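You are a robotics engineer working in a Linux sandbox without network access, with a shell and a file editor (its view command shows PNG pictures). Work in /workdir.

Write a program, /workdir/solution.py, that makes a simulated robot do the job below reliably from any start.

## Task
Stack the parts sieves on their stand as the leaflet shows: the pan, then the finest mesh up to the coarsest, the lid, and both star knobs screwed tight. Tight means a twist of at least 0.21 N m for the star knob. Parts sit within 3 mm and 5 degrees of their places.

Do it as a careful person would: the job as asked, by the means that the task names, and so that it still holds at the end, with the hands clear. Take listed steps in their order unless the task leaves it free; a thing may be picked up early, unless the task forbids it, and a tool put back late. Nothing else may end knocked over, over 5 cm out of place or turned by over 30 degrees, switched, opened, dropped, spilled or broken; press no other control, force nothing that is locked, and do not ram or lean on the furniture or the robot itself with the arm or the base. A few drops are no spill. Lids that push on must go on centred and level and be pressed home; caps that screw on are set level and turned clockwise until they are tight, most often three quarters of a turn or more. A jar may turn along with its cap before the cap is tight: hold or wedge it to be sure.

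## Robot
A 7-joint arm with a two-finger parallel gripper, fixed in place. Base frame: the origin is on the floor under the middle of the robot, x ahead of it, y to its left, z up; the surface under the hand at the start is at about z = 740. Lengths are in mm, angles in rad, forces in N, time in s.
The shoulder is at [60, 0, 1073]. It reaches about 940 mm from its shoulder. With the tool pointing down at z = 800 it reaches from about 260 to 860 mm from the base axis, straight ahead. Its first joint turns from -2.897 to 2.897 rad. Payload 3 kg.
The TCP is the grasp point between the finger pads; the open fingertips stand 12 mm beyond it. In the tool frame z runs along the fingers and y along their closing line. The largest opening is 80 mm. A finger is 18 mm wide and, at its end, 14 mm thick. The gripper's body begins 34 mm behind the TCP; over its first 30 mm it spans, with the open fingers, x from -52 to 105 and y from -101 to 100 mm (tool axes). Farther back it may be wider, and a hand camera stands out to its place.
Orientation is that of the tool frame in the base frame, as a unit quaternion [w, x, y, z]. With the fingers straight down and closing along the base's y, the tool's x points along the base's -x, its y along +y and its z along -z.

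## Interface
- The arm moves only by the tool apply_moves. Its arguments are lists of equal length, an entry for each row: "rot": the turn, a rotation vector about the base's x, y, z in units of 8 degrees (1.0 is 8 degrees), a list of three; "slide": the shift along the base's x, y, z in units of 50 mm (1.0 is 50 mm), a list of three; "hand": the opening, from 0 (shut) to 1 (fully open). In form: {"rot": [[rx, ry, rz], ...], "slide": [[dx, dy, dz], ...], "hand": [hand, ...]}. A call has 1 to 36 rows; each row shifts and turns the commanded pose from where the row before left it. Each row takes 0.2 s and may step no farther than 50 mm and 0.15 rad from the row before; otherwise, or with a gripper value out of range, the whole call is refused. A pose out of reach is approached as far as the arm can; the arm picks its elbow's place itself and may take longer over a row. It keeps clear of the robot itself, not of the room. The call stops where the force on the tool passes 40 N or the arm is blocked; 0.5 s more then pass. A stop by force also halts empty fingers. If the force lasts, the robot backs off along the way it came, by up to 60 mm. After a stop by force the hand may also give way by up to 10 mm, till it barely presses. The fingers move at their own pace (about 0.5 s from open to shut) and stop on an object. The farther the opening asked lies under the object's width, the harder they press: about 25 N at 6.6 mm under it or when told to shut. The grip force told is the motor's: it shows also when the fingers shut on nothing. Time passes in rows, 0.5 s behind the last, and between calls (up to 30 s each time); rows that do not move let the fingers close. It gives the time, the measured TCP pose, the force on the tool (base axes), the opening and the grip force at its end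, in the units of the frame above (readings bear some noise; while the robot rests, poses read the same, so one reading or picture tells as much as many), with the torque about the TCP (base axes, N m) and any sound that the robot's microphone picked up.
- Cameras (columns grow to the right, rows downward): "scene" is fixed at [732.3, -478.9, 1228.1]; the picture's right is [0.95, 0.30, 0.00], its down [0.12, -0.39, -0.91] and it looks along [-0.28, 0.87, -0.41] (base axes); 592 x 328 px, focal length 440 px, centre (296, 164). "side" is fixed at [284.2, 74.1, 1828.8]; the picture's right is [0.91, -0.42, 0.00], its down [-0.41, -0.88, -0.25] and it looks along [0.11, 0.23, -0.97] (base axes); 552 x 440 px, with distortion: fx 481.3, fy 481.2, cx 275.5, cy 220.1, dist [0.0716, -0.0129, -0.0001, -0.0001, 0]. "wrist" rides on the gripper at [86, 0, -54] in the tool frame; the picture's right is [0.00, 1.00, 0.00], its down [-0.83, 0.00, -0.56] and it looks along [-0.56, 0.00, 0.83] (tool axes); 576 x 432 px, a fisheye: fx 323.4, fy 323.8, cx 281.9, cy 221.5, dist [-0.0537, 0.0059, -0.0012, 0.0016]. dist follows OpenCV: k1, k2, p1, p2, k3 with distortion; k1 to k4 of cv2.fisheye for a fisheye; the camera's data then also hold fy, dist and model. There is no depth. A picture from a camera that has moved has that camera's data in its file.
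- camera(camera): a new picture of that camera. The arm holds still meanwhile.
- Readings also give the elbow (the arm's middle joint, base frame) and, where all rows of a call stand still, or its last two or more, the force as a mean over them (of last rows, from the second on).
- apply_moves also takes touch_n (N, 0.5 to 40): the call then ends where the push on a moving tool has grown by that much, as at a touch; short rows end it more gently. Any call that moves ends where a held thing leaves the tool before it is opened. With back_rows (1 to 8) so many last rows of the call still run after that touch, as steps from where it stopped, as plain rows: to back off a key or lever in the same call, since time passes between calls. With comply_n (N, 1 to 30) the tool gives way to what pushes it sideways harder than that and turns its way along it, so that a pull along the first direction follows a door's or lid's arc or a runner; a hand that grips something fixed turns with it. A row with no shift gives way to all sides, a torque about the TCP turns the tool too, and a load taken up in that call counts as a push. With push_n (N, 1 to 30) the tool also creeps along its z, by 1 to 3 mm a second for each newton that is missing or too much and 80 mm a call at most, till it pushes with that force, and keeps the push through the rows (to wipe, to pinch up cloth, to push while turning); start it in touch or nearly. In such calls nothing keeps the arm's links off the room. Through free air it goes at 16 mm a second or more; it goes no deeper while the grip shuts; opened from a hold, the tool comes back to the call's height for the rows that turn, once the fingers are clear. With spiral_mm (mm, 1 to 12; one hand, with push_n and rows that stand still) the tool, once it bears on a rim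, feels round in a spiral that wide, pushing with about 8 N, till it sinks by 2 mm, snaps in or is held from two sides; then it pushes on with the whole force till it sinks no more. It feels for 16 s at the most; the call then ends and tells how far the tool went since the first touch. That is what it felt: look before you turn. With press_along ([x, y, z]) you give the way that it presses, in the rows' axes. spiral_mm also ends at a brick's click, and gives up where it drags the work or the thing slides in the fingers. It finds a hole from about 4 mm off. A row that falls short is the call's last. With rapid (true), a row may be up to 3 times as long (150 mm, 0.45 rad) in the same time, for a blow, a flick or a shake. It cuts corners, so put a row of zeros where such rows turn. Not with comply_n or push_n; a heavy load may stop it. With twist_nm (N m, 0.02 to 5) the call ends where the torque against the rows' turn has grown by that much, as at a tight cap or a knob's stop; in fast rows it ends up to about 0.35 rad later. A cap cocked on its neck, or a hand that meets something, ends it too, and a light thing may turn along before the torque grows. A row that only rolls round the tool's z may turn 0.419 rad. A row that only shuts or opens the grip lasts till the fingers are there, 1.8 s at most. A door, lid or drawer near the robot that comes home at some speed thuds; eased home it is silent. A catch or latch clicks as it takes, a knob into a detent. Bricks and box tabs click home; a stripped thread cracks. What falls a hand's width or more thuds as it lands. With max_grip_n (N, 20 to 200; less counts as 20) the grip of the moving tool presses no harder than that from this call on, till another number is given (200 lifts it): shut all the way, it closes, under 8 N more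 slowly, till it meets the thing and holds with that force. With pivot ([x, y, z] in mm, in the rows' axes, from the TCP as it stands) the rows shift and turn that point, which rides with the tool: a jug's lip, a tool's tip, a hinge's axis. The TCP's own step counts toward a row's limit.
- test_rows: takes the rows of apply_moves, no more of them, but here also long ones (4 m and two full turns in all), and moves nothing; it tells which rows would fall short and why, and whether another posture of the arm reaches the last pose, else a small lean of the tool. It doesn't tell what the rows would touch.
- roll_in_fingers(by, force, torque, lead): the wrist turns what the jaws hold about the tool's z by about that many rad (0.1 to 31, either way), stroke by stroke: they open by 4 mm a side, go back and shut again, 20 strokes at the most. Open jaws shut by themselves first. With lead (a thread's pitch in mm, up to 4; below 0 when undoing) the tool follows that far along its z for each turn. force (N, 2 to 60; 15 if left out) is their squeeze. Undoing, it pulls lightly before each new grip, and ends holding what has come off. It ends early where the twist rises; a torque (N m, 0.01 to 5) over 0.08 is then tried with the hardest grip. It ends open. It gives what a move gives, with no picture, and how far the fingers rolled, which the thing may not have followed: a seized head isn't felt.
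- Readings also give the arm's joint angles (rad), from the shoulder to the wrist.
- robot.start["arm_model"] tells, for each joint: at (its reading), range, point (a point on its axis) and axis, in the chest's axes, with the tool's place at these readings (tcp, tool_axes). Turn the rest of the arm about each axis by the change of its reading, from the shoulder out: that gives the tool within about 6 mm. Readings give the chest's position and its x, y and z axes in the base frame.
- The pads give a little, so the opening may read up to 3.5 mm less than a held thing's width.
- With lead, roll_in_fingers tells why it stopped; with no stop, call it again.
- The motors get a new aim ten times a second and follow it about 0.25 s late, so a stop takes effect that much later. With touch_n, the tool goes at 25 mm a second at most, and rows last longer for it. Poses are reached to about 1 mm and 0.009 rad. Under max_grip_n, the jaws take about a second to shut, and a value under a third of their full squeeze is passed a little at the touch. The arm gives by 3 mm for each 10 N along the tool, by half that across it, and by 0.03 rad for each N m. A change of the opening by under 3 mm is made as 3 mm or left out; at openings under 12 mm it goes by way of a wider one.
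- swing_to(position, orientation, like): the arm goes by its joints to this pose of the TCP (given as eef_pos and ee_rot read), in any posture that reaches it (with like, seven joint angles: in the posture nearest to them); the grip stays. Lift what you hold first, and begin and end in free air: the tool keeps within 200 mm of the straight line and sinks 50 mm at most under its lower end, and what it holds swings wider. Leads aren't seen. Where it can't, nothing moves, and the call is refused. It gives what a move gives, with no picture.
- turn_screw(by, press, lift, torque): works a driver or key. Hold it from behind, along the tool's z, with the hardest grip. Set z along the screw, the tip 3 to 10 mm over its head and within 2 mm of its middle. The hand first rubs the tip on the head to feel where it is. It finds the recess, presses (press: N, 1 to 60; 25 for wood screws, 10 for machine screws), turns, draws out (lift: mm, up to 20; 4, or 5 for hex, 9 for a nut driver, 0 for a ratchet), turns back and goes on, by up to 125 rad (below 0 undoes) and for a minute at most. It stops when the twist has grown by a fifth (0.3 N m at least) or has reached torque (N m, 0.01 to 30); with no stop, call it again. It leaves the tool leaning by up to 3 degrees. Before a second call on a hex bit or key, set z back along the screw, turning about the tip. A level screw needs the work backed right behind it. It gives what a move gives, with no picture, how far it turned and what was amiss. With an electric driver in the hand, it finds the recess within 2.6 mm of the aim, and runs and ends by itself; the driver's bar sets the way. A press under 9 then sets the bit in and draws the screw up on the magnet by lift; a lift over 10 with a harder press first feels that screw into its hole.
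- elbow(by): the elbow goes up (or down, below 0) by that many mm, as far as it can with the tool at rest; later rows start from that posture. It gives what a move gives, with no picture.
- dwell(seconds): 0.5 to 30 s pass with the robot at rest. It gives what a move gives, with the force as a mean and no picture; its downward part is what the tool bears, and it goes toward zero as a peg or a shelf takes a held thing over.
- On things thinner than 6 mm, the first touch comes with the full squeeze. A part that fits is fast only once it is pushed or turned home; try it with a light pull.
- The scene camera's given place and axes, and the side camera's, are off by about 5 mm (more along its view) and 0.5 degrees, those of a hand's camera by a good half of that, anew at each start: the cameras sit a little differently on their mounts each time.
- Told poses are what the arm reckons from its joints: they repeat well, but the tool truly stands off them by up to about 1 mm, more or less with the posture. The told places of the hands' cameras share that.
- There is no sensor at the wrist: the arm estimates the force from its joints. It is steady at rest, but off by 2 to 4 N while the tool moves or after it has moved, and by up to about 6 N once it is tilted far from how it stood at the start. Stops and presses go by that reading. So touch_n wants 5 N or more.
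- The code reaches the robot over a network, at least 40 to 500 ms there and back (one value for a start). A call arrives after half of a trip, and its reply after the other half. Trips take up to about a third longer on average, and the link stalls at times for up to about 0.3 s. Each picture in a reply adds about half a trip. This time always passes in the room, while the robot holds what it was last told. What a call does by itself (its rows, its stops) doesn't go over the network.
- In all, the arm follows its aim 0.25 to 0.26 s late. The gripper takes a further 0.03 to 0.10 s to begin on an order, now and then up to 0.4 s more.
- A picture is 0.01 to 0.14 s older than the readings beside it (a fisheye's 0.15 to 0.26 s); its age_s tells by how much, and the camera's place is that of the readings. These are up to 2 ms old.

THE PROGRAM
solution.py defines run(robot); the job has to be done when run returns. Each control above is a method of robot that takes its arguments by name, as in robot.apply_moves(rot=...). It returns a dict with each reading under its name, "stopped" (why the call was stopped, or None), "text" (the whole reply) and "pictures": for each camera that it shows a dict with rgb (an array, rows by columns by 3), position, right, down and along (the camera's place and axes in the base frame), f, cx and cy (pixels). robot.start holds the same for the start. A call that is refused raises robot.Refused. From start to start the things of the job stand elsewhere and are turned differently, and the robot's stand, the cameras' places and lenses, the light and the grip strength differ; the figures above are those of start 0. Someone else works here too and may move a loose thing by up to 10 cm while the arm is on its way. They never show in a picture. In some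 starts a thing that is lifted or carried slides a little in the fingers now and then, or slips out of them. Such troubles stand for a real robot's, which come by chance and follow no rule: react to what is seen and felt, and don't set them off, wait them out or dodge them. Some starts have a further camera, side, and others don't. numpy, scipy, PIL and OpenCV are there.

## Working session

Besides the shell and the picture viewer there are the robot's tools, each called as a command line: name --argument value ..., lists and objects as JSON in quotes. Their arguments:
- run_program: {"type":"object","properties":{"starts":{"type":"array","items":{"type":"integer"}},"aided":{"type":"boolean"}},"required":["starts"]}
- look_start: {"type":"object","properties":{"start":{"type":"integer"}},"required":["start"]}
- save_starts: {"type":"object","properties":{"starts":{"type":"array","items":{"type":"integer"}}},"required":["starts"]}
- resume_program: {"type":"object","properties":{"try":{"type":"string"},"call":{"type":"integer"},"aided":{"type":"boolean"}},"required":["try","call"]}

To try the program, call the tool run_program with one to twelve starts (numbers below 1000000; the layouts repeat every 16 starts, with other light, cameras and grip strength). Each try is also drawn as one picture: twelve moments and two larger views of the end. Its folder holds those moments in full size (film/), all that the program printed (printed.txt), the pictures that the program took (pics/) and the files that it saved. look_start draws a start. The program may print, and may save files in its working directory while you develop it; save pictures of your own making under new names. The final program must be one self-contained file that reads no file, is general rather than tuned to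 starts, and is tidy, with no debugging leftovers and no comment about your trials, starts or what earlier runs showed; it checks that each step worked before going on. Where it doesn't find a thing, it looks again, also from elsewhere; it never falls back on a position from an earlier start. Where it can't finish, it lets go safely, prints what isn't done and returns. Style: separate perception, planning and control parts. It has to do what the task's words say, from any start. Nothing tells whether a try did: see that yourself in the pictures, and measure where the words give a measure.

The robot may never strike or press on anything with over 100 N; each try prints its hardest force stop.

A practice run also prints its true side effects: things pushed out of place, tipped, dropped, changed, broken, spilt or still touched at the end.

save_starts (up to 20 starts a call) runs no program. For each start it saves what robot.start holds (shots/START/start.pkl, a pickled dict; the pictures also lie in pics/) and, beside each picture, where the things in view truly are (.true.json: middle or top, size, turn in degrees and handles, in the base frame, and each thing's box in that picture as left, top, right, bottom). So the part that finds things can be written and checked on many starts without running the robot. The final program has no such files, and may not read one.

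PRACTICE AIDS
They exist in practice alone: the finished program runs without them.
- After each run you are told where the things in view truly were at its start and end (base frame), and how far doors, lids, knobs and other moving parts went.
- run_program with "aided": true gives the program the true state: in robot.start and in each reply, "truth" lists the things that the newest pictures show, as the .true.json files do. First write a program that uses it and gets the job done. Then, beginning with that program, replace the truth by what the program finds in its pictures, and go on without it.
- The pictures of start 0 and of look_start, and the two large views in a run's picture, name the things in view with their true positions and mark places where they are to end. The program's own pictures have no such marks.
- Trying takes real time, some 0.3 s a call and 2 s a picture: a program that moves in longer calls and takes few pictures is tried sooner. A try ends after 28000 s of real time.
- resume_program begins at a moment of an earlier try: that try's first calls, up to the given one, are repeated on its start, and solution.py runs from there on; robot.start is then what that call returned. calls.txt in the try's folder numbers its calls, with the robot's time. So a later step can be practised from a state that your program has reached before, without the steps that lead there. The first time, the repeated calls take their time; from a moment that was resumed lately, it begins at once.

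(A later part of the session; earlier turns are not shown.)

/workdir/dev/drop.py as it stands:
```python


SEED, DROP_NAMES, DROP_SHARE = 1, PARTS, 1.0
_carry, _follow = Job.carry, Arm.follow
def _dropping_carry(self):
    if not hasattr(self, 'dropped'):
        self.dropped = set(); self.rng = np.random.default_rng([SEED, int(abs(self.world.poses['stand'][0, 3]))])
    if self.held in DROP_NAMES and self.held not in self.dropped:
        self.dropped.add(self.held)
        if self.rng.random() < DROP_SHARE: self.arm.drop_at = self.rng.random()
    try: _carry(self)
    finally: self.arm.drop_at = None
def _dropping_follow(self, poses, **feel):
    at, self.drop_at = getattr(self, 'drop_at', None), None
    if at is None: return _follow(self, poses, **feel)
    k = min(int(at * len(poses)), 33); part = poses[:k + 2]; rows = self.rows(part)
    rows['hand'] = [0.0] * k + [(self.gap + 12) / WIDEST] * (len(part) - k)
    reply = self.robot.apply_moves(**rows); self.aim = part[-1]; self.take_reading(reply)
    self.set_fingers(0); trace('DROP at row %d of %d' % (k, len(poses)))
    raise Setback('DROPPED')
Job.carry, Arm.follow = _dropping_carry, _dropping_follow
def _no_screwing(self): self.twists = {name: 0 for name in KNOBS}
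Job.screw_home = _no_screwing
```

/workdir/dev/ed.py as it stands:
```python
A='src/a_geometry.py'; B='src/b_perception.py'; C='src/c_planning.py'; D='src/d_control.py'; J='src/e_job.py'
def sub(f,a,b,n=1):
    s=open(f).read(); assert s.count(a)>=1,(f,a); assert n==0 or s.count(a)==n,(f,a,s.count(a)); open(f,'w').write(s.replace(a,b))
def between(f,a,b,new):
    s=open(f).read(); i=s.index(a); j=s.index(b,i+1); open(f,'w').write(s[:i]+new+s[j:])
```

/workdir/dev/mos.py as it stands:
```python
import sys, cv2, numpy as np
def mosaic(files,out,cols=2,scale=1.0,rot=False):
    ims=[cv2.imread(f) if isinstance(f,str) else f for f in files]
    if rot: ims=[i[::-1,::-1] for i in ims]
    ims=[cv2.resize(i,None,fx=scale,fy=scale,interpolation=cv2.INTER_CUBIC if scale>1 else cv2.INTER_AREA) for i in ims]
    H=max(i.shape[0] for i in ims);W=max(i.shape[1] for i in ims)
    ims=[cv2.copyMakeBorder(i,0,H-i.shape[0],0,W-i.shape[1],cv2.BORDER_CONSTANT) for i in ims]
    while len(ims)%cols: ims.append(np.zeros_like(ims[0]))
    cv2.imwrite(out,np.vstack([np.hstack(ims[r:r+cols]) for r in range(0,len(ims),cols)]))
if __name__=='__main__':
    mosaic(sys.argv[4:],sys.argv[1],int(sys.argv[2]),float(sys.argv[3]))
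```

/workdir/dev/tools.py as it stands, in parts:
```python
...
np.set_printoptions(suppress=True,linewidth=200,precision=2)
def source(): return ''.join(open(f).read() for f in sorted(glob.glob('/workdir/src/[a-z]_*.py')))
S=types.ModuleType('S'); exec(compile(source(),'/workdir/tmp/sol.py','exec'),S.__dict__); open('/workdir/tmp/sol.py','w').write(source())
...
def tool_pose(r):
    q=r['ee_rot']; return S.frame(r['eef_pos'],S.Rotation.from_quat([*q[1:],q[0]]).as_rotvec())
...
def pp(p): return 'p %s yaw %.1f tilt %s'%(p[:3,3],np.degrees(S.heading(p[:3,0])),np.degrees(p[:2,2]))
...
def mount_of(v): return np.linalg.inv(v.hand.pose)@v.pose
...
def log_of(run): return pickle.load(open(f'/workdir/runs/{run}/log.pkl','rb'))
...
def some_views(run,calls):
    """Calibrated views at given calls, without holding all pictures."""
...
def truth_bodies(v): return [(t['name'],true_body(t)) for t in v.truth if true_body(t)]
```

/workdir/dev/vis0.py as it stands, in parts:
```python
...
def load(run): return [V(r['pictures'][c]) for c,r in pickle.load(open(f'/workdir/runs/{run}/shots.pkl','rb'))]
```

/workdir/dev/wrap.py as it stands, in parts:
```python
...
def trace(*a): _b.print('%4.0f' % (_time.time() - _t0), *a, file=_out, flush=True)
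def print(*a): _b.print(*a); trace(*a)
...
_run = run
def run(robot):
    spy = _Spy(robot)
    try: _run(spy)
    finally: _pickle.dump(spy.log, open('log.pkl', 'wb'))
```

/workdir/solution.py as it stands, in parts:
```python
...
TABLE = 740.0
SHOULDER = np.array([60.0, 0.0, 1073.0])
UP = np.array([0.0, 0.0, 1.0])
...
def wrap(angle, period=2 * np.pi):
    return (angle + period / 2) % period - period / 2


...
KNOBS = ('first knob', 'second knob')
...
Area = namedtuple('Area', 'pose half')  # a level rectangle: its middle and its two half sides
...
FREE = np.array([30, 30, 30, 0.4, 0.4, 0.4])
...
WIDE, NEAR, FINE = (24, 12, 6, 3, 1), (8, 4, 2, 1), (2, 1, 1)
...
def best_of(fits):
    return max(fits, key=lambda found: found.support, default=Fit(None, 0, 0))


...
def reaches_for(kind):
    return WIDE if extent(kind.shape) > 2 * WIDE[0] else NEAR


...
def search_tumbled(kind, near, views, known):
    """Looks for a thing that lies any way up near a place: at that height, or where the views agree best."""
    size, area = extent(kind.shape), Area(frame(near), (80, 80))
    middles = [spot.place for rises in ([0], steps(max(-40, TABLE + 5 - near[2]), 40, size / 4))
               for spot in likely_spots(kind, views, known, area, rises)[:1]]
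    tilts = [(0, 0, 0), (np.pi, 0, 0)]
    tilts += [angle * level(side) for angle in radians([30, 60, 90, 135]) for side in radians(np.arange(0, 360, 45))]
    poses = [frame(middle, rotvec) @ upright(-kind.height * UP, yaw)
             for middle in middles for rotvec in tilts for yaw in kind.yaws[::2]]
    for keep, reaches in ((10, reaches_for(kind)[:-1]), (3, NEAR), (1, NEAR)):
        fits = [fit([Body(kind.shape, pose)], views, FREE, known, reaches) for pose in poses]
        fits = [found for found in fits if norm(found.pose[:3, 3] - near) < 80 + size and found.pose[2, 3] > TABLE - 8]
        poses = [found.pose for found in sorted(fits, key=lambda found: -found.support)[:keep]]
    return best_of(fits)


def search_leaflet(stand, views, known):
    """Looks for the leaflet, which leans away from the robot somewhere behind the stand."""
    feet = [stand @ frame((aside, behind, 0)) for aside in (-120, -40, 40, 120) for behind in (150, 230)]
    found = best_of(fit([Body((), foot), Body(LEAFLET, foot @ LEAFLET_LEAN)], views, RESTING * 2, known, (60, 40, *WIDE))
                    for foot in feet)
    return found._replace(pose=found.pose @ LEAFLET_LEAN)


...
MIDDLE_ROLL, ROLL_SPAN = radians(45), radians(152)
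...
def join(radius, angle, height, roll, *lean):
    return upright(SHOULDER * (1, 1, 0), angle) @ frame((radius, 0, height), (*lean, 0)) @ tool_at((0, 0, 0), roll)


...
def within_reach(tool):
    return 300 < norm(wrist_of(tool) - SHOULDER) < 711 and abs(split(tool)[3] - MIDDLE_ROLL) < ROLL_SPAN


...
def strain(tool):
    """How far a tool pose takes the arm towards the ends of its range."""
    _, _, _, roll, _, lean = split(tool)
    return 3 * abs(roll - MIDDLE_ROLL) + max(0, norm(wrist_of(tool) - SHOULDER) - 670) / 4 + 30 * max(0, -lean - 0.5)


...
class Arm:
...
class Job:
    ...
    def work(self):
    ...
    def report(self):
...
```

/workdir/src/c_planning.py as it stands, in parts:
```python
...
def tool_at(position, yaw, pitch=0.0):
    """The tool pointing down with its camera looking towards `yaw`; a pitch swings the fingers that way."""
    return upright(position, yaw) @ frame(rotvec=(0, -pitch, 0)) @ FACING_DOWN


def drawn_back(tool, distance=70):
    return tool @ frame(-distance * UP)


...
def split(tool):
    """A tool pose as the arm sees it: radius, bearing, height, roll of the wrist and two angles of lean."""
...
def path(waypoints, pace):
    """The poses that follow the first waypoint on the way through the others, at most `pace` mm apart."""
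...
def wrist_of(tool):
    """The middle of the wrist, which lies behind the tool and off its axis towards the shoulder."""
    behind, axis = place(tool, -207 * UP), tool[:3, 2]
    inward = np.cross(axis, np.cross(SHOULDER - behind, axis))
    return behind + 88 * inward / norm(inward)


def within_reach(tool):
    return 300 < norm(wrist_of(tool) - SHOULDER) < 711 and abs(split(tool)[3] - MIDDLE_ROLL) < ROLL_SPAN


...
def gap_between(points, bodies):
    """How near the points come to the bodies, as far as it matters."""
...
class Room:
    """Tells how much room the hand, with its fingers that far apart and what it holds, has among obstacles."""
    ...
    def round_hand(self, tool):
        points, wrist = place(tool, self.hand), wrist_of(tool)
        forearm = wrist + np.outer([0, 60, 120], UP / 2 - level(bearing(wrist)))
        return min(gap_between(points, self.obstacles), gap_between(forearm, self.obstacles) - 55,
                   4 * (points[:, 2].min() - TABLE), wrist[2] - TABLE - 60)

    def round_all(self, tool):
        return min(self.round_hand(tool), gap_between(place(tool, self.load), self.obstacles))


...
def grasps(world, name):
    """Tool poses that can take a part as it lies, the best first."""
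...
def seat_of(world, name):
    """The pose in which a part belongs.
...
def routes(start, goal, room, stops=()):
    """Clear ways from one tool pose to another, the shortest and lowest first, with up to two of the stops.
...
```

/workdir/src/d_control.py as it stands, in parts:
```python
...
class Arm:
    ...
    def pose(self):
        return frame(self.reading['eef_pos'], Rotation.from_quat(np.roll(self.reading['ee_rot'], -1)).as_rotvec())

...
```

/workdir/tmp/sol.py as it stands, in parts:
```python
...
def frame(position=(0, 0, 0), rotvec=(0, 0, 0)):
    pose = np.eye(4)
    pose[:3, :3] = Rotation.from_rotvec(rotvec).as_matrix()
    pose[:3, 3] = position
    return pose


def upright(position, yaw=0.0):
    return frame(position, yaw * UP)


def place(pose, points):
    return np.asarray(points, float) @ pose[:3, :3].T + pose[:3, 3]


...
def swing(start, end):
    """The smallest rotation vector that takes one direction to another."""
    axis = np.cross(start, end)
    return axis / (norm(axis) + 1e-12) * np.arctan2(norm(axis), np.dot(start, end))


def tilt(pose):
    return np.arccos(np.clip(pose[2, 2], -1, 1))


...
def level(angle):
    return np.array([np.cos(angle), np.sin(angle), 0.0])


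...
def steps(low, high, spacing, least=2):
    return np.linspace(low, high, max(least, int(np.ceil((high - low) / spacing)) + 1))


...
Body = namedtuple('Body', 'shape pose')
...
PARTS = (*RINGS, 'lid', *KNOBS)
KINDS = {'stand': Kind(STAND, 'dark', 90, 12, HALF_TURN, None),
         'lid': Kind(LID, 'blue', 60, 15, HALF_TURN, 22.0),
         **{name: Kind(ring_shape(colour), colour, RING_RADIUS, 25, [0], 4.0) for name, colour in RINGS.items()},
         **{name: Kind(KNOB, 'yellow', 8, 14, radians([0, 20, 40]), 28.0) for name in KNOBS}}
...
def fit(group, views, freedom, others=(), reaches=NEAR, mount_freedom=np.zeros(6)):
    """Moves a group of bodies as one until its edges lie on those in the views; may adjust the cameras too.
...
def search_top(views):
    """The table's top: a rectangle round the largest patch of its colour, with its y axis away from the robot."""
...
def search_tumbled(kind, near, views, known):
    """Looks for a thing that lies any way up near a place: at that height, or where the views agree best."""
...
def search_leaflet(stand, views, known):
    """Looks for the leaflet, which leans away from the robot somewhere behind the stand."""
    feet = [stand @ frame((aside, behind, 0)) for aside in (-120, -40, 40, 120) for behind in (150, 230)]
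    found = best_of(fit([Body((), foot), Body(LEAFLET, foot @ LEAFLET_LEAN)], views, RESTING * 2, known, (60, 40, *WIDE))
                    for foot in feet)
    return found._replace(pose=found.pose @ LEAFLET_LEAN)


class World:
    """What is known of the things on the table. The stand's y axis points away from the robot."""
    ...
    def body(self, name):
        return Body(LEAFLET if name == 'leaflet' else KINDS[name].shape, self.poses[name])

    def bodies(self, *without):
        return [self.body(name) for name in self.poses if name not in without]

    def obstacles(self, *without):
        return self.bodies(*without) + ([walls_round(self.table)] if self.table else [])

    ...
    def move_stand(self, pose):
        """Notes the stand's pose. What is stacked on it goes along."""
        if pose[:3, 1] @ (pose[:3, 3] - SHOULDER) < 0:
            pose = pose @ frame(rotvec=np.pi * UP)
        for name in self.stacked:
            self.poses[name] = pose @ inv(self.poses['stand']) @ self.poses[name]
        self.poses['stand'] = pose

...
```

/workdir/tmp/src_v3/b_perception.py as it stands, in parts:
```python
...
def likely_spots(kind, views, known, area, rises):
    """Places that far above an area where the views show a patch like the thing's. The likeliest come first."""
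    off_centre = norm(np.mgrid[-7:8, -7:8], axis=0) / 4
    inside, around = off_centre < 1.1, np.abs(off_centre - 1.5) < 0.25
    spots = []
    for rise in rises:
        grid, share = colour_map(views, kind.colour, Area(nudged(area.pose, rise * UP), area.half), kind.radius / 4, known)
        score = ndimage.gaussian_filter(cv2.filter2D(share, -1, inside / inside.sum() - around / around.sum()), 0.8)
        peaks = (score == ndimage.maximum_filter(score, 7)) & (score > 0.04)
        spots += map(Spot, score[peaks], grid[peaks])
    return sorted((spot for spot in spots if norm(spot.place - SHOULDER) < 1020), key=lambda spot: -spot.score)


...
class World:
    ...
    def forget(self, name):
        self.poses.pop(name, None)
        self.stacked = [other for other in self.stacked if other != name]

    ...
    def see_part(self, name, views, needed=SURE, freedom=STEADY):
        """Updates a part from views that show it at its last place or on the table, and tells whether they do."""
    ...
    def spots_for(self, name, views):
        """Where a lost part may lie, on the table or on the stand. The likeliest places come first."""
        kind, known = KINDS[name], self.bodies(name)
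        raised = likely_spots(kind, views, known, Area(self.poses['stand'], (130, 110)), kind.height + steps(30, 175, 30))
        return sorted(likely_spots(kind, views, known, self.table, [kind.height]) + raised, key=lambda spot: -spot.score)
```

View /workdir/tmp/m.png

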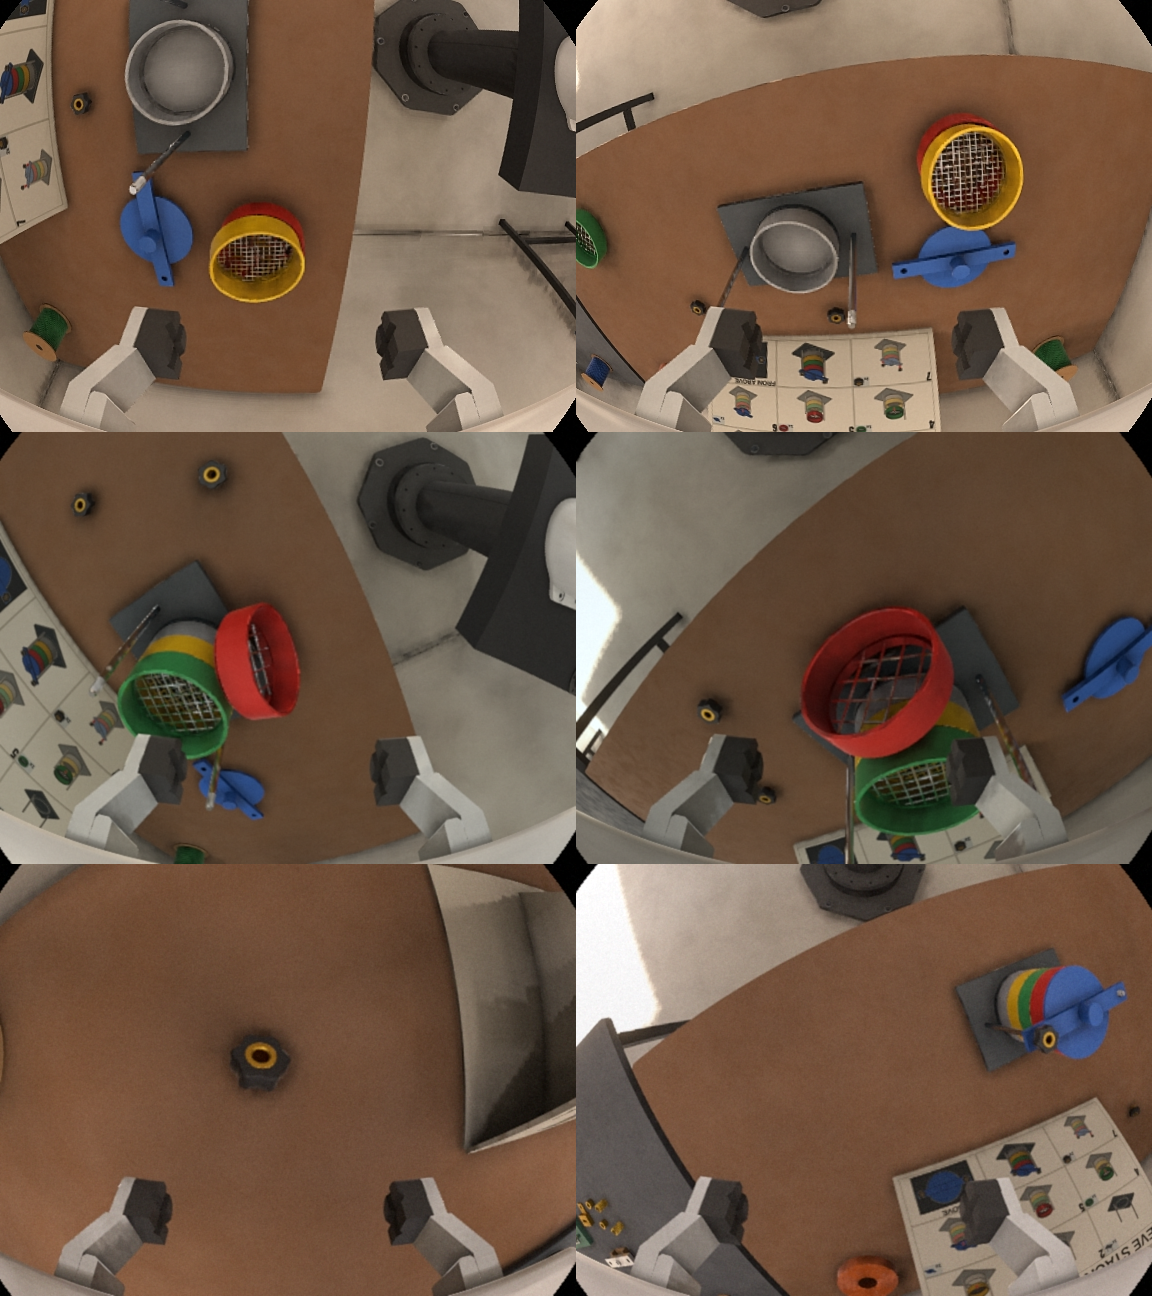

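```bash
cd /workdir; for f in runs/02[34679]_*/trace.txt; do grep -B3 "Setback: stopped in row.*held thing" $f | grep "held \(pan\|fine\|medium\|coarse\|lid\|first\|second\)\|left the tool; the commanded pose is $" | cut -c1-110 | sed "s|^|$(echo $f | cut -d/ -f2) |"; done
```

```text
024_start10   62     held pan 0.89/125 p [-0.69  0.01  0.31] yaw 0.0 tilt [ 0.13 -0.36]
024_start10  393     held second knob 0.80/108 p [ 0.24  0.55 -0.64] yaw 1.6 tilt [-0.3   0.01]
024_start4  119     held pan 0.88/124 p [-1.58  0.56 -0.38] yaw 0.0 tilt [ 0.36 -0.15]
024_start4  272     held medium sieve 0.88/130 p [-1.31  0.99 -0.6 ] yaw 0.0 tilt [ 0.23 -0.03]
024_start4  280 #121 apply 22  -> t 216.6 [515.6, 134.9, 910.3] F [-0.5, 1.4, -0.9] M [-0.16, 0.04, 0.03] gap 0.0/33 stop
024_start6  159     held medium sieve 0.88/127 p [-0.77  0.1  -0.31] yaw 0.0 tilt [0.31 0.05]
027_start0  483     held first knob 0.77/112 p [ 1.1   1.42 -0.77] yaw 1.5 tilt [-0.54 -2.5 ]
027_start0  522     held first knob 0.82/103 p [ 1.07 -0.27 -0.01] yaw -0.8 tilt [-2.08  0.45]
```

```bash
cd /workdir; cat > tmp/r5.py <<'E'
import sys; sys.path.insert(0,'dev')
from tools import *
import itertools
def world(run):
    vs,views,st=some_views(run,[])
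    W=S.World(); W.table=S.search_top(vs[:3]); W.move_stand(st)
    W.poses['leaflet']=S.search_leaflet(W.poses['stand'],vs[:3],W.bodies()).pose
    return W
def tilted(p,tx,ty,yaw=0):
    z=np.array([np.radians(tx),np.radians(ty),0]); z[2]=np.sqrt(1-z@z); return S.frame(p,S.swing(S.UP,z))@S.frame(rotvec=[0,0,np.radians(yaw)])
W=world('027_start5')
for n in S.PARTS[:3]:
    W.poses[n]=W.poses['stand'].copy(); W.poses[n]=S.seat_of(W,n); W.stacked.append(n)
W.poses['lid']=S.upright((411,583,740),np.radians(-45))
W.poses['coarse sieve']=tilted((448.8,297.2,792),-42.8,-35.6)
name='coarse sieve'; part=W.body(name); print(np.degrees(S.tilt(part.pose)))
room=S.Room(W.obstacles(name),30)
for side,pitch,h in itertools.product(np.arange(0,360,15),(0,15,-15,30,-30,45,-45,60,-60,75,-75),(30,35)):
    t=part.pose@S.tool_at(54*S.level(np.radians(side))+h*S.UP,np.radians(side-90),np.radians(pitch))
    lean=np.degrees(np.arccos(-t[2,2]))
    if lean<80:
        own=S.gap_between(S.place(t,room.hand),[part]); r=min(room.round_hand(S.drawn_back(t,b)) for b in (0,25,50,75))
        if own>0 and r>3: print(side,pitch,h,'lean %.0f own %.1f room %.1f'%(lean,own,r),S.within_reach(t),S.within_reach(S.drawn_back(t)),'%.0f'%np.linalg.norm(S.wrist_of(t)-S.SHOULDER),t[:3,3])
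E
python3 tmp/r5.py
```

```text
76.3202596891426
0 0 30 lean 76 own 7.0 room 20.6 False False 307 [456.02 258.29 839.43]
0 0 35 lean 76 own 11.7 room 25.1 False False 302 [452.29 255.18 840.62]
0 15 30 lean 67 own 5.0 room 19.6 False False 319 [456.02 258.29 839.43]
0 15 35 lean 67 own 10.0 room 24.4 False False 314 [452.29 255.18 840.62]
0 30 30 lean 59 own 3.1 room 19.7 False False 304 [456.02 258.29 839.43]
0 30 35 lean 59 own 7.4 room 24.5 False False 299 [452.29 255.18 840.62]
15 0 30 lean 76 own 7.0 room 13.1 False False 306 [449.76 268.59 846.74]
15 0 35 lean 76 own 11.7 room 17.9 False False 301 [446.03 265.49 847.92]
15 15 30 lean 71 own 5.0 room 12.4 False False 309 [449.76 268.59 846.74]
15 15 35 lean 71 own 10.0 room 16.8 False False 304 [446.03 265.49 847.92]
15 30 30 lean 66 own 3.1 room 12.8 False False 300 [449.76 268.59 846.74]
15 30 35 lean 66 own 7.4 room 17.0 False False 295 [446.03 265.49 847.92]
30 0 30 lean 76 own 7.0 room 12.0 True False 305 [441.92 279.58 850.8 ]
30 0 35 lean 76 own 11.7 room 15.8 True False 300 [438.18 276.47 851.99]
30 15 30 lean 74 own 5.0 room 10.1 False False 302 [441.92 279.58 850.8 ]
30 15 35 lean 74 own 10.0 room 14.8 False False 297 [438.18 276.47 851.99]
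30 -15 30 lean 79 own 5.0 room 11.5 False False 298 [441.92 279.58 850.8 ]
30 -15 35 lean 79 own 10.0 room 14.8 False False 293 [438.18 276.47 851.99]
30 30 30 lean 73 own 3.1 room 9.2 False False 299 [441.92 279.58 850.8 ]
30 30 35 lean 73 own 7.4 room 13.9 False False 294 [438.18 276.47 851.99]
45 0 30 lean 76 own 7.0 room 12.0 True False 305 [433.01 290.49 851.34]
45 0 35 lean 76 own 11.7 room 15.9 True False 300 [429.27 287.38 852.53]
45 15 30 lean 78 own 5.0 room 12.9 False False 299 [433.01 290.49 851.34]
45 15 35 lean 78 own 10.0 room 16.2 False False 294 [429.27 287.38 852.53]
45 -15 30 lean 75 own 5.0 room 10.4 False False 298 [433.01 290.49 851.34]
45 -15 35 lean 75 own 10.0 room 15.1 False False 293 [429.27 287.38 852.53]
45 -30 30 lean 76 own 3.9 room 9.9 True False 303 [433.01 290.49 851.34]
45 -30 35 lean 76 own 5.9 room 14.5 False False 298 [429.27 287.38 852.53]
60 0 30 lean 76 own 7.0 room 14.9 True False 305 [423.65 300.59 848.32]
60 0 35 lean 76 own 11.7 room 19.5 True False 300 [419.92 297.48 849.5 ]
60 -15 30 lean 72 own 5.0 room 14.5 True False 301 [423.65 300.59 848.32]
60 -15 35 lean 72 own 10.0 room 18.8 False False 296 [419.92 297.48 849.5 ]
60 -30 30 lean 68 own 3.9 room 15.3 False False 299 [423.65 300.59 848.32]
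60 -30 35 lean 68 own 5.9 room 19.3 False False 294 [419.92 297.48 849.5 ]
75 0 30 lean 76 own 7.0 room 22.5 True False 306 [414.48 309.19 841.94]
75 0 35 lean 76 own 11.7 room 27.2 True False 301 [410.74 306.08 843.13]
75 -15 30 lean 68 own 5.0 room 21.9 True False 307 [414.48 309.19 841.94]
75 -15 35 lean 68 own 10.0 room 26.5 True False 302 [410.74 306.08 843.13]
75 -30 30 lean 61 own 3.9 room 22.4 False False 299 [414.48 309.19 841.94]
75 -30 35 lean 61 own 5.9 room 27.0 False False 294 [410.74 306.08 843.13]
90 0 30 lean 76 own 7.0 room 25.3 True False 307 [406.12 315.7  832.65]
90 0 35 lean 76 own 11.7 room 30.0 True False 302 [402.39 312.59 833.83]
90 -15 30 lean 65 own 5.0 room 24.5 True False 316 [406.12 315.7  832.65]
90 -15 35 lean 65 own 10.0 room 29.2 True False 311 [402.39 312.59 833.83]
90 -30 30 lean 55 own 3.9 room 24.4 True False 302 [406.12 315.7  832.65]
90 -30 35 lean 55 own 5.9 room 29.2 False False 298 [402.39 312.59 833.83]
105 -15 30 lean 63 own 5.0 room 18.3 True False 327 [399.14 319.68 821.06]
105 -15 35 lean 63 own 10.0 room 23.1 True False 322 [395.41 316.57 822.25]
105 -30 30 lean 50 own 3.9 room 27.3 True False 308 [399.14 319.68 821.06]
105 -30 35 lean 50 own 5.9 room 31.9 True False 303 [395.41 316.57 822.25]
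120 -30 30 lean 47 own 3.9 room 29.6 True False 314 [394.02 320.86 807.98]
120 -30 35 lean 47 own 5.9 room 34.1 True False 309 [390.29 317.75 809.17]
135 -30 35 lean 46 own 5.9 room 5.5 True False 313 [387.37 316.05 795.48]
300 0 30 lean 76 own 7.0 room 19.3 True False 319 [458.76 236.26 790.21]
300 0 35 lean 76 own 11.7 room 24.1 True False 314 [455.02 233.15 791.39]
300 15 30 lean 62 own 5.0 room 27.3 True False 327 [458.76 236.26 790.21]
300 15 35 lean 62 own 10.0 room 29.6 True False 322 [455.02 233.15 791.39]
300 30 30 lean 47 own 3.1 room 20.4 True False 320 [458.76 236.26 790.21]
300 30 35 lean 47 own 7.4 room 24.6 True False 315 [455.02 233.15 791.39]
315 0 30 lean 76 own 7.0 room 27.4 True False 315 [461.67 237.96 803.89]
315 0 35 lean 76 own 11.7 room 32.2 True False 310 [457.94 234.86 805.08]
315 15 30 lean 61 own 5.0 room 26.3 True False 329 [461.67 237.96 803.89]
315 15 35 lean 61 own 10.0 room 31.1 True False 324 [457.94 234.86 805.08]
315 30 30 lean 46 own 3.1 room 20.8 True False 318 [461.67 237.96 803.89]
315 30 35 lean 46 own 7.4 room 22.0 True False 314 [457.94 234.86 805.08]
330 0 30 lean 76 own 7.0 room 25.4 False False 312 [462.19 242.44 817.25]
330 0 35 lean 76 own 11.7 room 30.2 False False 307 [458.45 239.33 818.43]
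330 15 30 lean 62 own 5.0 room 24.4 False False 333 [462.19 242.44 817.25]
330 15 35 lean 62 own 10.0 room 29.1 False False 328 [458.45 239.33 818.43]
330 30 30 lean 49 own 3.1 room 21.2 False False 315 [462.19 242.44 817.25]
330 30 35 lean 49 own 7.4 room 25.5 False False 311 [458.45 239.33 818.43]
345 0 30 lean 76 own 7.0 room 23.4 False False 309 [460.26 249.37 829.37]
345 0 35 lean 76 own 11.7 room 28.2 False False 304 [456.52 246.26 830.56]
345 15 30 lean 64 own 5.0 room 22.5 False False 330 [460.26 249.37 829.37]
345 15 35 lean 64 own 10.0 room 27.3 False False 326 [456.52 246.26 830.56]
345 30 30 lean 53 own 3.1 room 22.0 False False 310 [460.26 249.37 829.37]
345 30 35 lean 53 own 7.4 room 23.6 False False 305 [456.52 246.26 830.56]
```

```bash
cd /workdir; cat > tmp/r3.py <<'E'
import sys; sys.path.insert(0,'dev')
from tools import *
import time
vs,views,st=some_views('027_start3',[96,99])
known=[S.Body(S.STAND,st)]+[b for n,b in truth_bodies(views[0]) if 'yellow' not in n and 'stand' not in n]
print([(t['name'],t['centre'],t['tilt']) for t in views[0].truth])
k=S.KINDS['fine sieve']
t=time.time(); f=S.search_tumbled(k,np.array([535.42,180.57,911.]),views,known); print(f.support,f.count,pp(f.pose),f.pose[2,2],time.time()-t)
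g=S.fit([S.Body(k.shape,f.pose@S.frame(2*k.height*S.UP,(np.pi,0,0)))],views,S.FREE,known,S.NEAR); print(g.support,g.count,pp(g.pose),g.pose[2,2])
E
python3 tmp/r3.py
```

```text
[('grey catch pan', [645.0, 81.0, 773.0], 0), ('yellow fine sieve', [564.0, 302.0, 795.0], 9), ('green medium sieve', [576.0, -346.0, 759.0], 0), ('red coarse sieve', [560.0, 304.0, 759.0], 0), ('blue sieve lid', [709.0, 294.0, 761.0], 0), ('star knob', [756.0, -143.0, 749.0], 0), ('star knob', [793.0, 104.0, 749.0], 0), ('sieve stand', [645.0, 80.0, 825.0], 0)]
0.8375 145 p [562.23 302.9  820.42] yaw 2.9 tilt [ 8.39 -3.55] -0.9872895052786943 5.087898254394531
0.8858695652173914 169 p [568.78 300.   775.69] yaw 2.9 tilt [-8.31  3.78] 0.9872144650928394
```

```bash
cd /workdir; python3 - <<'E'
import sys; sys.path.insert(0,'dev')
from ed import *
between(B,"    for keep, reaches in ((10, reaches_for(kind)[:-1])","def search_leaflet",'''    for keep, reaches in ((10, reaches_for(kind)[:-1]), (3, NEAR)):
        poses = [found.pose for found in ranked(poses, reaches)[:keep]]
    flip = frame(2 * kind.height * UP, (np.pi, 0, 0))
    return best_of(ranked(poses + [pose @ flip for pose in poses], NEAR)[:1])


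''')
sub(B,'''or where the views agree best."""
    size, area''','''or where the views agree best.

    The parts look much the same from above and below; in doubt they count as lying the right way up.
    """
    def ranked(poses, reaches):
        fits = [fit([Body(kind.shape, pose)], views, FREE, known, reaches) for pose in poses]
        fits = [found for found in fits if norm(found.pose[:3, 3] - near) < 80 + size and found.pose[2, 3] > TABLE - 8]
        return sorted(fits, key=lambda found: -found.support - 0.02 * found.pose[2, 2])

    size, area''')
sub(C,"return 300 < norm(wrist_of(tool) - SHOULDER) < 711","return 250 < norm(wrist_of(tool) - SHOULDER) < 711")
sub(C,"""    return 3 * abs(roll - MIDDLE_ROLL) + max(0, norm(wrist_of(tool) - SHOULDER) - 670) / 4 + 30 * max(0, -lean - 0.5)
""","""    stretch = norm(wrist_of(tool) - SHOULDER)
    return 3 * abs(roll - MIDDLE_ROLL) + max(0, stretch - 670, 310 - stretch) / 4 + 30 * max(0, -lean - 0.5)
""")
E
python3 tmp/r3.py; cat >> dev/wrap.py <<'E'
_recover, _states = Job.recover, {}
def _saving_recover(self):
    _recover(self); w = self.world; n = len(getattr(self.arm.robot, 'log', [])) - 1
    _states[n] = _pickle.dumps(dict(poses=w.poses, stacked=w.stacked, table=w.table and tuple(w.table), first_places=w.first_places, mount=self.arm.mount, at_work=self.at_work, opening=self.arm.opening))
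    _pickle.dump(_states, open('states.pkl', 'wb')); trace('STATE at call', n)
Job.recover = _saving_recover
E
cat > dev/mkresume.py <<'E'
"""mkresume.py state.pkl|run call [extra.py] : builds solution.py that goes on from a saved state"""
import sys,pickle,glob
src,call=sys.argv[1],int(sys.argv[2])
blob=open(src,'rb').read() if src.endswith('.pkl') else pickle.load(open(f'/workdir/runs/{src}/states.pkl','rb'))[call]
extra=''.join(open(f).read() for f in sys.argv[3:])
code=''.join(open(f).read() for f in sorted(glob.glob('/workdir/src/[a-z]_*.py')))+extra+f'''

def run(robot):
    import pickle
    s = pickle.loads({blob!r})
    arm = Arm.__new__(Arm); arm.robot, arm.reading = robot, robot.start; arm.aim, arm.opening, arm.idle_twists, arm.mount = arm.pose, s['opening'], [0], s['mount']
    _init = Arm.__init__; Arm.__init__ = lambda *a: None; job = Job(robot); job.arm = arm; w = job.world; job.at_work = s['at_work']
    w.poses, w.stacked, w.table, w.first_places = s['poses'], s['stacked'], Area(*s['table']), s['first_places']
    job.work(); job.report()
'''+open('/workdir/dev/wrap.py').read()
open('/workdir/solution.py','w').write(code)
E
cat > dev/notight.py <<'E'


def _no_screwing(self): self.twists = {name: 0 for name in KNOBS}
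Job.screw_home = _no_screwing
E
grep -A4 "DROP at row 10 of 16" runs/027_start5/trace.txt | cut -c1-150;  grep "see .* p \[" runs/027_start5/trace.txt | head -7
```

```text
[('grey catch pan', [645.0, 81.0, 773.0], 0), ('yellow fine sieve', [564.0, 302.0, 795.0], 9), ('green medium sieve', [576.0, -346.0, 759.0], 0), ('red coarse sieve', [560.0, 304.0, 759.0], 0), ('blue sieve lid', [709.0, 294.0, 761.0], 0), ('star knob', [756.0, -143.0, 749.0], 0), ('star knob', [793.0, 104.0, 749.0], 0), ('sieve stand', [645.0, 80.0, 825.0], 0)]
0.8375 145 p [562.23 302.9  820.42] yaw 2.9 tilt [ 8.39 -3.55] -0.9872895052786943 5.891417741775513
0.8858695652173914 169 p [568.78 300.   775.69] yaw 2.9 tilt [-8.31  3.78] 0.9872144650928394
 285 DROP at row 10 of 16
 285 Setback: DROPPED.
 286 #177 apply 1 {'max_grip_n': 200.0} -> t 263.6 [393.3, 256.4, 898.8] F [-0.9, 0.6, -0.8] M [0.12, -0.05, -0.14] gap 0.0/24  
 286 #178 apply 1 {'max_grip_n': 200.0} -> t 264.6 [393.3, 256.4, 898.8] F [-0.6, 0.6, -0.8] M [0.11, -0.04, -0.13] gap 16.0/0  
 287 #179 apply 6  -> t 266.4 [392.3, 255.3, 968.7] F [-0.2, 0.3, 0.4] M [0.01, -0.05, -0.28] gap 16.0/0  
  26     see pan 0.76/112 p [864.46  68.62 740.  ] yaw 0.0 tilt [0. 0.]
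  26     see fine sieve 0.90/149 p [162.18 543.4  740.  ] yaw 0.0 tilt [0. 0.]
  27     see medium sieve 0.77/135 p [704.22 -41.52 740.  ] yaw 0.0 tilt [0. 0.]
  27     see coarse sieve 0.88/195 p [365.38 260.28 740.  ] yaw 0.0 tilt [0. 0.]
  28     see lid 0.75/206 p [409.82 581.54 740.  ] yaw 134.5 tilt [0. 0.]
  28     see first knob 0.75/197 p [531.16 122.91 740.  ] yaw 49.3 tilt [0. 0.]
  29     see second knob 0.69/198 p [677.43 176.74 740.  ] yaw 7.1 tilt [0. 0.]
```

```bash
cd /workdir; python3 - <<'E'
import sys; sys.path.insert(0,'dev')
from ed import *
sub(B,"""        fits = [found for found in fits if norm(found.pose[:3, 3] - near) < 80 + size and found.pose[2, 3] > TABLE - 8]
""","""        fits = [found for found in fits
                if norm(place(found.pose, kind.height * UP) - near) < 80 + size and found.pose[2, 3] > TABLE - 8]
""")
between(B,'''        """Where a lost part may lie''',"key=lambda spot: -spot.score)",'''        """Where a lost part may lie: on the table, on another part or on the stand. The likeliest places come first."""
        kind, known = KINDS[name], self.bodies(name)
        low = likely_spots(kind, views, known, self.table, kind.height + np.array([0, 35]))
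        raised = likely_spots(kind, views, known, Area(self.poses['stand'], (130, 110)), kind.height + steps(30, 175, 30))
        return sorted(low + raised, ''')
E
tail -8 src/b_perception.py; python3 tmp/r3.py; cat > tmp/r3b.py <<'E'
import sys; sys.path.insert(0,'dev')
from tools import *
vs,views,st=some_views('027_start3',[86,89,92,85,88,91,87,90,93])
print([v.call for v in views])
W=S.World(); W.table=S.search_top(vs[:3]); W.move_stand(st)
W.poses['leaflet']=S.search_leaflet(W.poses['stand'],vs[:3],W.bodies()).pose
for n in S.PARTS: W.see_part(n,vs[:3],S.LIKELY)
W.poses['pan']=S.seat_of(W,'pan'); W.forget('fine sieve')
print([('%.2f'%s.score,s.place.round()) for s in W.spots_for('fine sieve',views)[:8]])
E
python3 tmp/r3b.py
```

```text
        return name in self.poses

    def spots_for(self, name, views):
        """Where a lost part may lie: on the table, on another part or on the stand. The likeliest places come first."""
        kind, known = KINDS[name], self.bodies(name)
        low = likely_spots(kind, views, known, self.table, kind.height + np.array([0, 35]))
        raised = likely_spots(kind, views, known, Area(self.poses['stand'], (130, 110)), kind.height + steps(30, 175, 30))
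        return sorted(low + raised, key=lambda spot: -spot.score)
[('grey catch pan', [645.0, 81.0, 773.0], 0), ('yellow fine sieve', [564.0, 302.0, 795.0], 9), ('green medium sieve', [576.0, -346.0, 759.0], 0), ('red coarse sieve', [560.0, 304.0, 759.0], 0), ('blue sieve lid', [709.0, 294.0, 761.0], 0), ('star knob', [756.0, -143.0, 749.0], 0), ('star knob', [793.0, 104.0, 749.0], 0), ('sieve stand', [645.0, 80.0, 825.0], 0)]
0.8913043478260869 169 p [568.79 300.03 775.65] yaw 3.9 tilt [-8.22  3.83] 0.9874015512156421 5.818246126174927
0.8364779874213837 144 p [562.23 302.92 820.48] yaw 3.9 tilt [ 8.37 -3.75] -0.9871084148151791
[87, 90, 93]
[('0.33', array([566., 308., 800.])), ('0.20', array([536., 181., 911.])), ('0.19', array([536., 209., 882.])), ('0.16', array([536., 209., 853.])), ('0.16', array([536., 209., 940.])), ('0.15', array([536., 139., 940.])), ('0.13', array([594., 392., 765.])), ('0.07', array([580., 224., 800.]))]
```

```bash
cd /workdir; cat > tmp/mkstate.py <<'E'
import sys; sys.path.insert(0,'dev')
from tools import *
run,lost,opening=sys.argv[1],sys.argv[2],float(sys.argv[3])
vs,views,st=some_views(run,[])
W=S.World(); W.table=S.search_top(vs[:3]); W.move_stand(st)
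W.poses['leaflet']=S.search_leaflet(W.poses['stand'],vs[:3],W.bodies()).pose
W.first_places=[W.poses[n][:3,3] for n in S.PARTS if W.see_part(n,vs[:3],S.LIKELY)]
for n in S.PARTS[:S.PARTS.index(lost)]:
    W.poses[n]=S.seat_of(W,n); W.stacked.append(n)
W.forget(lost)
pickle.dump(dict(poses=W.poses,stacked=W.stacked,table=tuple(W.table),first_places=W.first_places,mount=mount_of(vs[-1]),at_work=lost,opening=opening),open('tmp/state.pkl','wb'))
E
python3 tmp/mkstate.py 027_start5 'coarse sieve' 16 && python3 dev/mkresume.py tmp/state.pkl 0 dev/notight.py
```

```text
(no output)
```

resume_program --try "027_start5" --call 179 --aided true

```text
start 5: the program ran to its end; ended at 424 s after 85 calls; force stops 0; side effects: none; picture: runs/028_start5/film.png
truly, at the start (base frame, mm): grey catch pan middle [866.0, 70.0, 759.0], turned 79.0 degrees; yellow fine sieve middle [163.0, 545.0, 759.0], turned -53.0 degrees; green medium sieve middle [705.0, -40.0, 759.0], turned 106.0 degrees; red coarse sieve middle [366.0, 262.0, 759.0], turned -50.0 degrees; blue sieve lid middle [411.0, 583.0, 761.0], turned -45.0 degrees; star knob middle [679.0, 178.0, 749.0], turned 8.0 degrees; star knob middle [532.0, 124.0, 749.0], turned 169.0 degrees
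truly, at the end (base frame, mm): grey catch pan middle [505.0, 335.0, 773.0], turned 124.0 degrees; yellow fine sieve middle [505.0, 336.0, 805.0], turned -52.0 degrees; green medium sieve middle [506.0, 336.0, 837.0], turned -153.0 degrees; red coarse sieve middle [435.0, 286.0, 797.0], turned -25.0 degrees; blue sieve lid middle [411.0, 583.0, 761.0], turned -45.0 degrees; star knob middle [679.0, 178.0, 749.0], turned 8.0 degrees; star knob middle [532.0, 124.0, 749.0], turned 169.0 degrees; sieve stand middle [506.0, 336.0, 825.0], turned -45.0 degrees
Setback: there is no room to take the coarse sieve.
Setback: there is no room to take the coarse sieve.
Setback: there is no room to take the coarse sieve.
Setback: there is no room to take the coarse sieve.
Setback: there is no room to take the coarse sieve.
Not done: the coarse sieve is not in its place; the lid is not in its place; the first knob is not in its place; the second knob is not in its place.
```

```bash
cd /workdir; sed -n '1,/Setback/p' runs/028_start5/trace.txt | cut -c1-260; python3 - <<'E'
import sys; sys.path.insert(0,'dev')
from tools import *
L=log_of('028_start5')
for n,kw,r in L:
    if n=='test_rows' and 'would fall short' in r: print(r['text'][:900]); print(); 
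E
```

```text
 213 #2 apply 11  -> t 269.4 [295.8, 501.3, 1123.2] F [0.2, 1.0, -0.3] M [0.13, -0.07, -0.21] gap 16.0/0  
 214 #3 pic 0
 216 #5 apply 8  -> t 272.1 [503.2, 331.5, 1123.8] F [-1.5, -0.1, -0.4] M [-0.14, -0.08, -0.16] gap 16.0/0  
 217 #6 pic 1
 219 #8 apply 8  -> t 275.0 [607.5, 84.6, 1123.7] F [-1.1, 0.5, 1.3] M [0.02, -0.01, -0.21] gap 16.0/0  
 220 #9 pic 2
 220     stand 0.70/667 p [505.04 335.15 740.  ] yaw -45.0 tilt [0. 0.]
 220     see lid 0.74/206 p [409.72 582.35 740.  ] yaw 134.5 tilt [0. 0.]
 220     see first knob 0.71/197 p [531.06 123.25 740.  ] yaw 51.8 tilt [0. 0.]
 220     see second knob 0.68/200 p [677.15 176.86 740.  ] yaw 8.0 tilt [0. 0.]
 221     spots [('0.64', array([415., 270., 795.])), ('0.62', array([415., 270., 824.])), ('0.49', array([415., 270., 853.])), ('0.42', array([435., 288., 800.])), ('0.38', array([435., 288., 765.])), ('0.32', array([415., 270., 882.]))]
 223 #11 apply 14  -> t 279.8 [379.6, 264.5, 932.1] F [0.0, 0.0, 0.2] M [0.09, 0.03, -0.31] gap 16.0/0  
 225 #12 pic 3
 227 #14 apply 16  -> t 284.1 [440.7, 192.6, 1009.4] F [-0.5, 0.7, -0.2] M [0.0, 0.03, -0.17] gap 16.0/0  
 228 #15 pic 4
 232     tumbled coarse sieve [414.55 270.08 795.  ] 2 0.25/149 p [451.29 298.37 740.  ] yaw 0.0 tilt [0. 0.] 0.85/204 p [448.71 297.16 792.48] yaw -34.2 tilt [-42.75 -35.68]
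 232     offset coarse sieve [-56.33 -37.99 -57.22] 76.36225098745126
 237 Setback: there is no room to take the coarse sieve.
```

```bash
cd /workdir; cat > tmp/r5b.py <<'E'
import sys; sys.path.insert(0,'dev')
from tools import *
import itertools
s=pickle.load(open('tmp/state.pkl','rb')); W=S.World(); W.poses=s['poses']; W.stacked=s['stacked']; W.table=S.Area(*s['table'])
def tilted(p,tx,ty,yaw=0):
    z=np.array([np.radians(tx),np.radians(ty),0]); z[2]=np.sqrt(1-z@z); return S.frame(p,S.swing(S.UP,z))@S.frame(rotvec=[0,0,np.radians(yaw)])
W.poses['coarse sieve']=tilted((448.8,297.2,792),-42.8,-35.6)
L=log_of('028_start5'); start=tool_pose(L[14][2])
room=S.Room(W.obstacles(),30)
for g in S.grasps(W,'coarse sieve'):
    near=S.drawn_back(g)
    print(S.split(g),'%.0f %.0f'%(np.linalg.norm(S.wrist_of(g)-S.SHOULDER),np.linalg.norm(S.wrist_of(near)-S.SHOULDER)),S.within_reach(near),'%.1f'%room.round_all(near),next(S.routes(start,near,room),None) is not None)
E
python3 tmp/r5b.py
```

```text
[463.5    0.53 790.21   3.16   0.22  -1.05] 327 257 True 45.0 False
[466.87   0.53 803.89   3.38   0.14  -1.06] 329 259 True 45.0 False
[463.16   0.77 807.98  -0.18   0.04  -0.82] 314 245 False 37.3 False
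[466.06   0.76 821.06  -0.35   0.19  -0.85] 308 240 False 37.3 False
[463.5    0.53 790.21   3.19   0.22  -0.79] 320 252 True 37.3 False
[466.87   0.53 803.89   3.36   0.08  -0.81] 318 249 False 37.3 False
[468.47   0.74 832.65  -0.51   0.33  -0.89] 302 236 False 37.3 False
[463.5    0.53 790.21   3.16   0.22  -1.05] 327 257 True 45.0 False
[466.87   0.53 803.89   3.38   0.14  -1.06] 329 259 True 45.0 False
[470.38   0.72 841.94  -0.67   0.47  -0.95] 299 237 False 37.3 False
[463.16   0.77 807.98  -0.18   0.04  -0.82] 314 245 False 37.3 False
[466.06   0.76 821.06  -0.35   0.19  -0.85] 308 240 False 37.3 False
[463.5    0.53 790.21   3.19   0.22  -0.79] 320 252 True 37.3 False
[466.87   0.53 803.89   3.36   0.08  -0.81] 318 249 False 37.3 False
[468.47   0.74 832.65  -0.51   0.33  -0.89] 302 236 False 37.3 False
[470.38   0.72 841.94  -0.67   0.47  -0.95] 299 237 False 37.3 False
```

```bash
cd /workdir; python3 - <<'E'
import sys; sys.path.insert(0,'dev')
from ed import *
sub(C,"return 250 < norm(wrist_of(tool) - SHOULDER) < 711","return 300 < norm(wrist_of(tool) - SHOULDER) < 711")
sub(C,"""    stretch = norm(wrist_of(tool) - SHOULDER)
    return 3 * abs(roll - MIDDLE_ROLL) + max(0, stretch - 670, 310 - stretch) / 4 + 30 * max(0, -lean - 0.5)
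""","""    return 3 * abs(roll - MIDDLE_ROLL) + max(0, norm(wrist_of(tool) - SHOULDER) - 670) / 4 + 30 * max(0, -lean - 0.5)
""")
import re,glob,numpy as np
for f in sorted(glob.glob('runs/02[2-7]_*/trace.txt')):
    last={}; held=set()
    for l in open(f):
        m=re.match(r'\s*(\d+)\s+(see|held|tumbled|stand|calibrate) ?(pan|\w+ sieve|lid|\w+ knob)? .*?([\d.]+)/\d+ p \[(.*?)\]',l)
        if not m: continue
        n=m.group(3) or 'stand'; p=np.array(m.group(5).split(),float)
        if m.group(2) in('held','tumbled'): last.pop(n,None); continue
        if float(m.group(4))<0.5: continue
        if n in last and np.linalg.norm(p-last[n])>12: print(f,m.group(1),n,last[n],p,m.group(4))
        last[n]=p
E
```

```text
runs/022_start9/trace.txt 202 first knob [1057.67   50.16  736.42] [1072.44   39.28  724.71] 0.66
runs/022_start9/trace.txt 256 first knob [1067.44   34.29  725.44] [1078.27   34.8   716.98] 0.65
runs/023_start3/trace.txt 287 first knob [793.6  102.57 740.  ] [804.25  96.48 730.94] 0.77
runs/023_start8/trace.txt 119 medium sieve [576.74  85.09 740.  ] [557.64  61.06 740.  ] 0.88
runs/023_start8/trace.txt 122 medium sieve [557.64  61.06 740.  ] [542.25  38.95 740.  ] 0.87
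runs/024_start2/trace.txt 231 lid [407.51 619.91 740.  ] [371.29 577.65 740.  ] 0.88
runs/024_start6/trace.txt 57 pan [663.29 240.64 740.  ] [629.53 183.58 740.  ] 0.90
runs/024_start6/trace.txt 62 pan [629.53 183.58 740.  ] [622.71 171.95 740.  ] 0.92
runs/026_start1/trace.txt 134 lid [331.12 660.56 740.  ] [296.97 661.31 740.  ] 0.92
runs/026_start1/trace.txt 136 lid [296.97 661.31 740.  ] [253.5 662.1 740. ] 0.91
runs/026_start8/trace.txt 55 fine sieve [-106.36  692.44  740.  ] [-101.81  673.05  740.  ] 0.89
runs/026_start8/trace.txt 57 fine sieve [-101.81  673.05  740.  ] [-89.29 626.04 740.  ] 0.88
runs/027_start1/trace.txt 123 medium sieve [584.65 139.17 740.  ] [645.    61.26 740.  ] 0.80
```

```bash
cd /workdir; sed -i 's/^SEED, DROP_NAMES, DROP_SHARE = 1,/SEED, DROP_NAMES, DROP_SHARE = 2,/' dev/drop.py; sh dev/mk dev/drop.py; du -sh runs; df -h . | tail -1
```

```text
3.5G	runs
/dev/vda        252G  5.1G   77G   7% /
```

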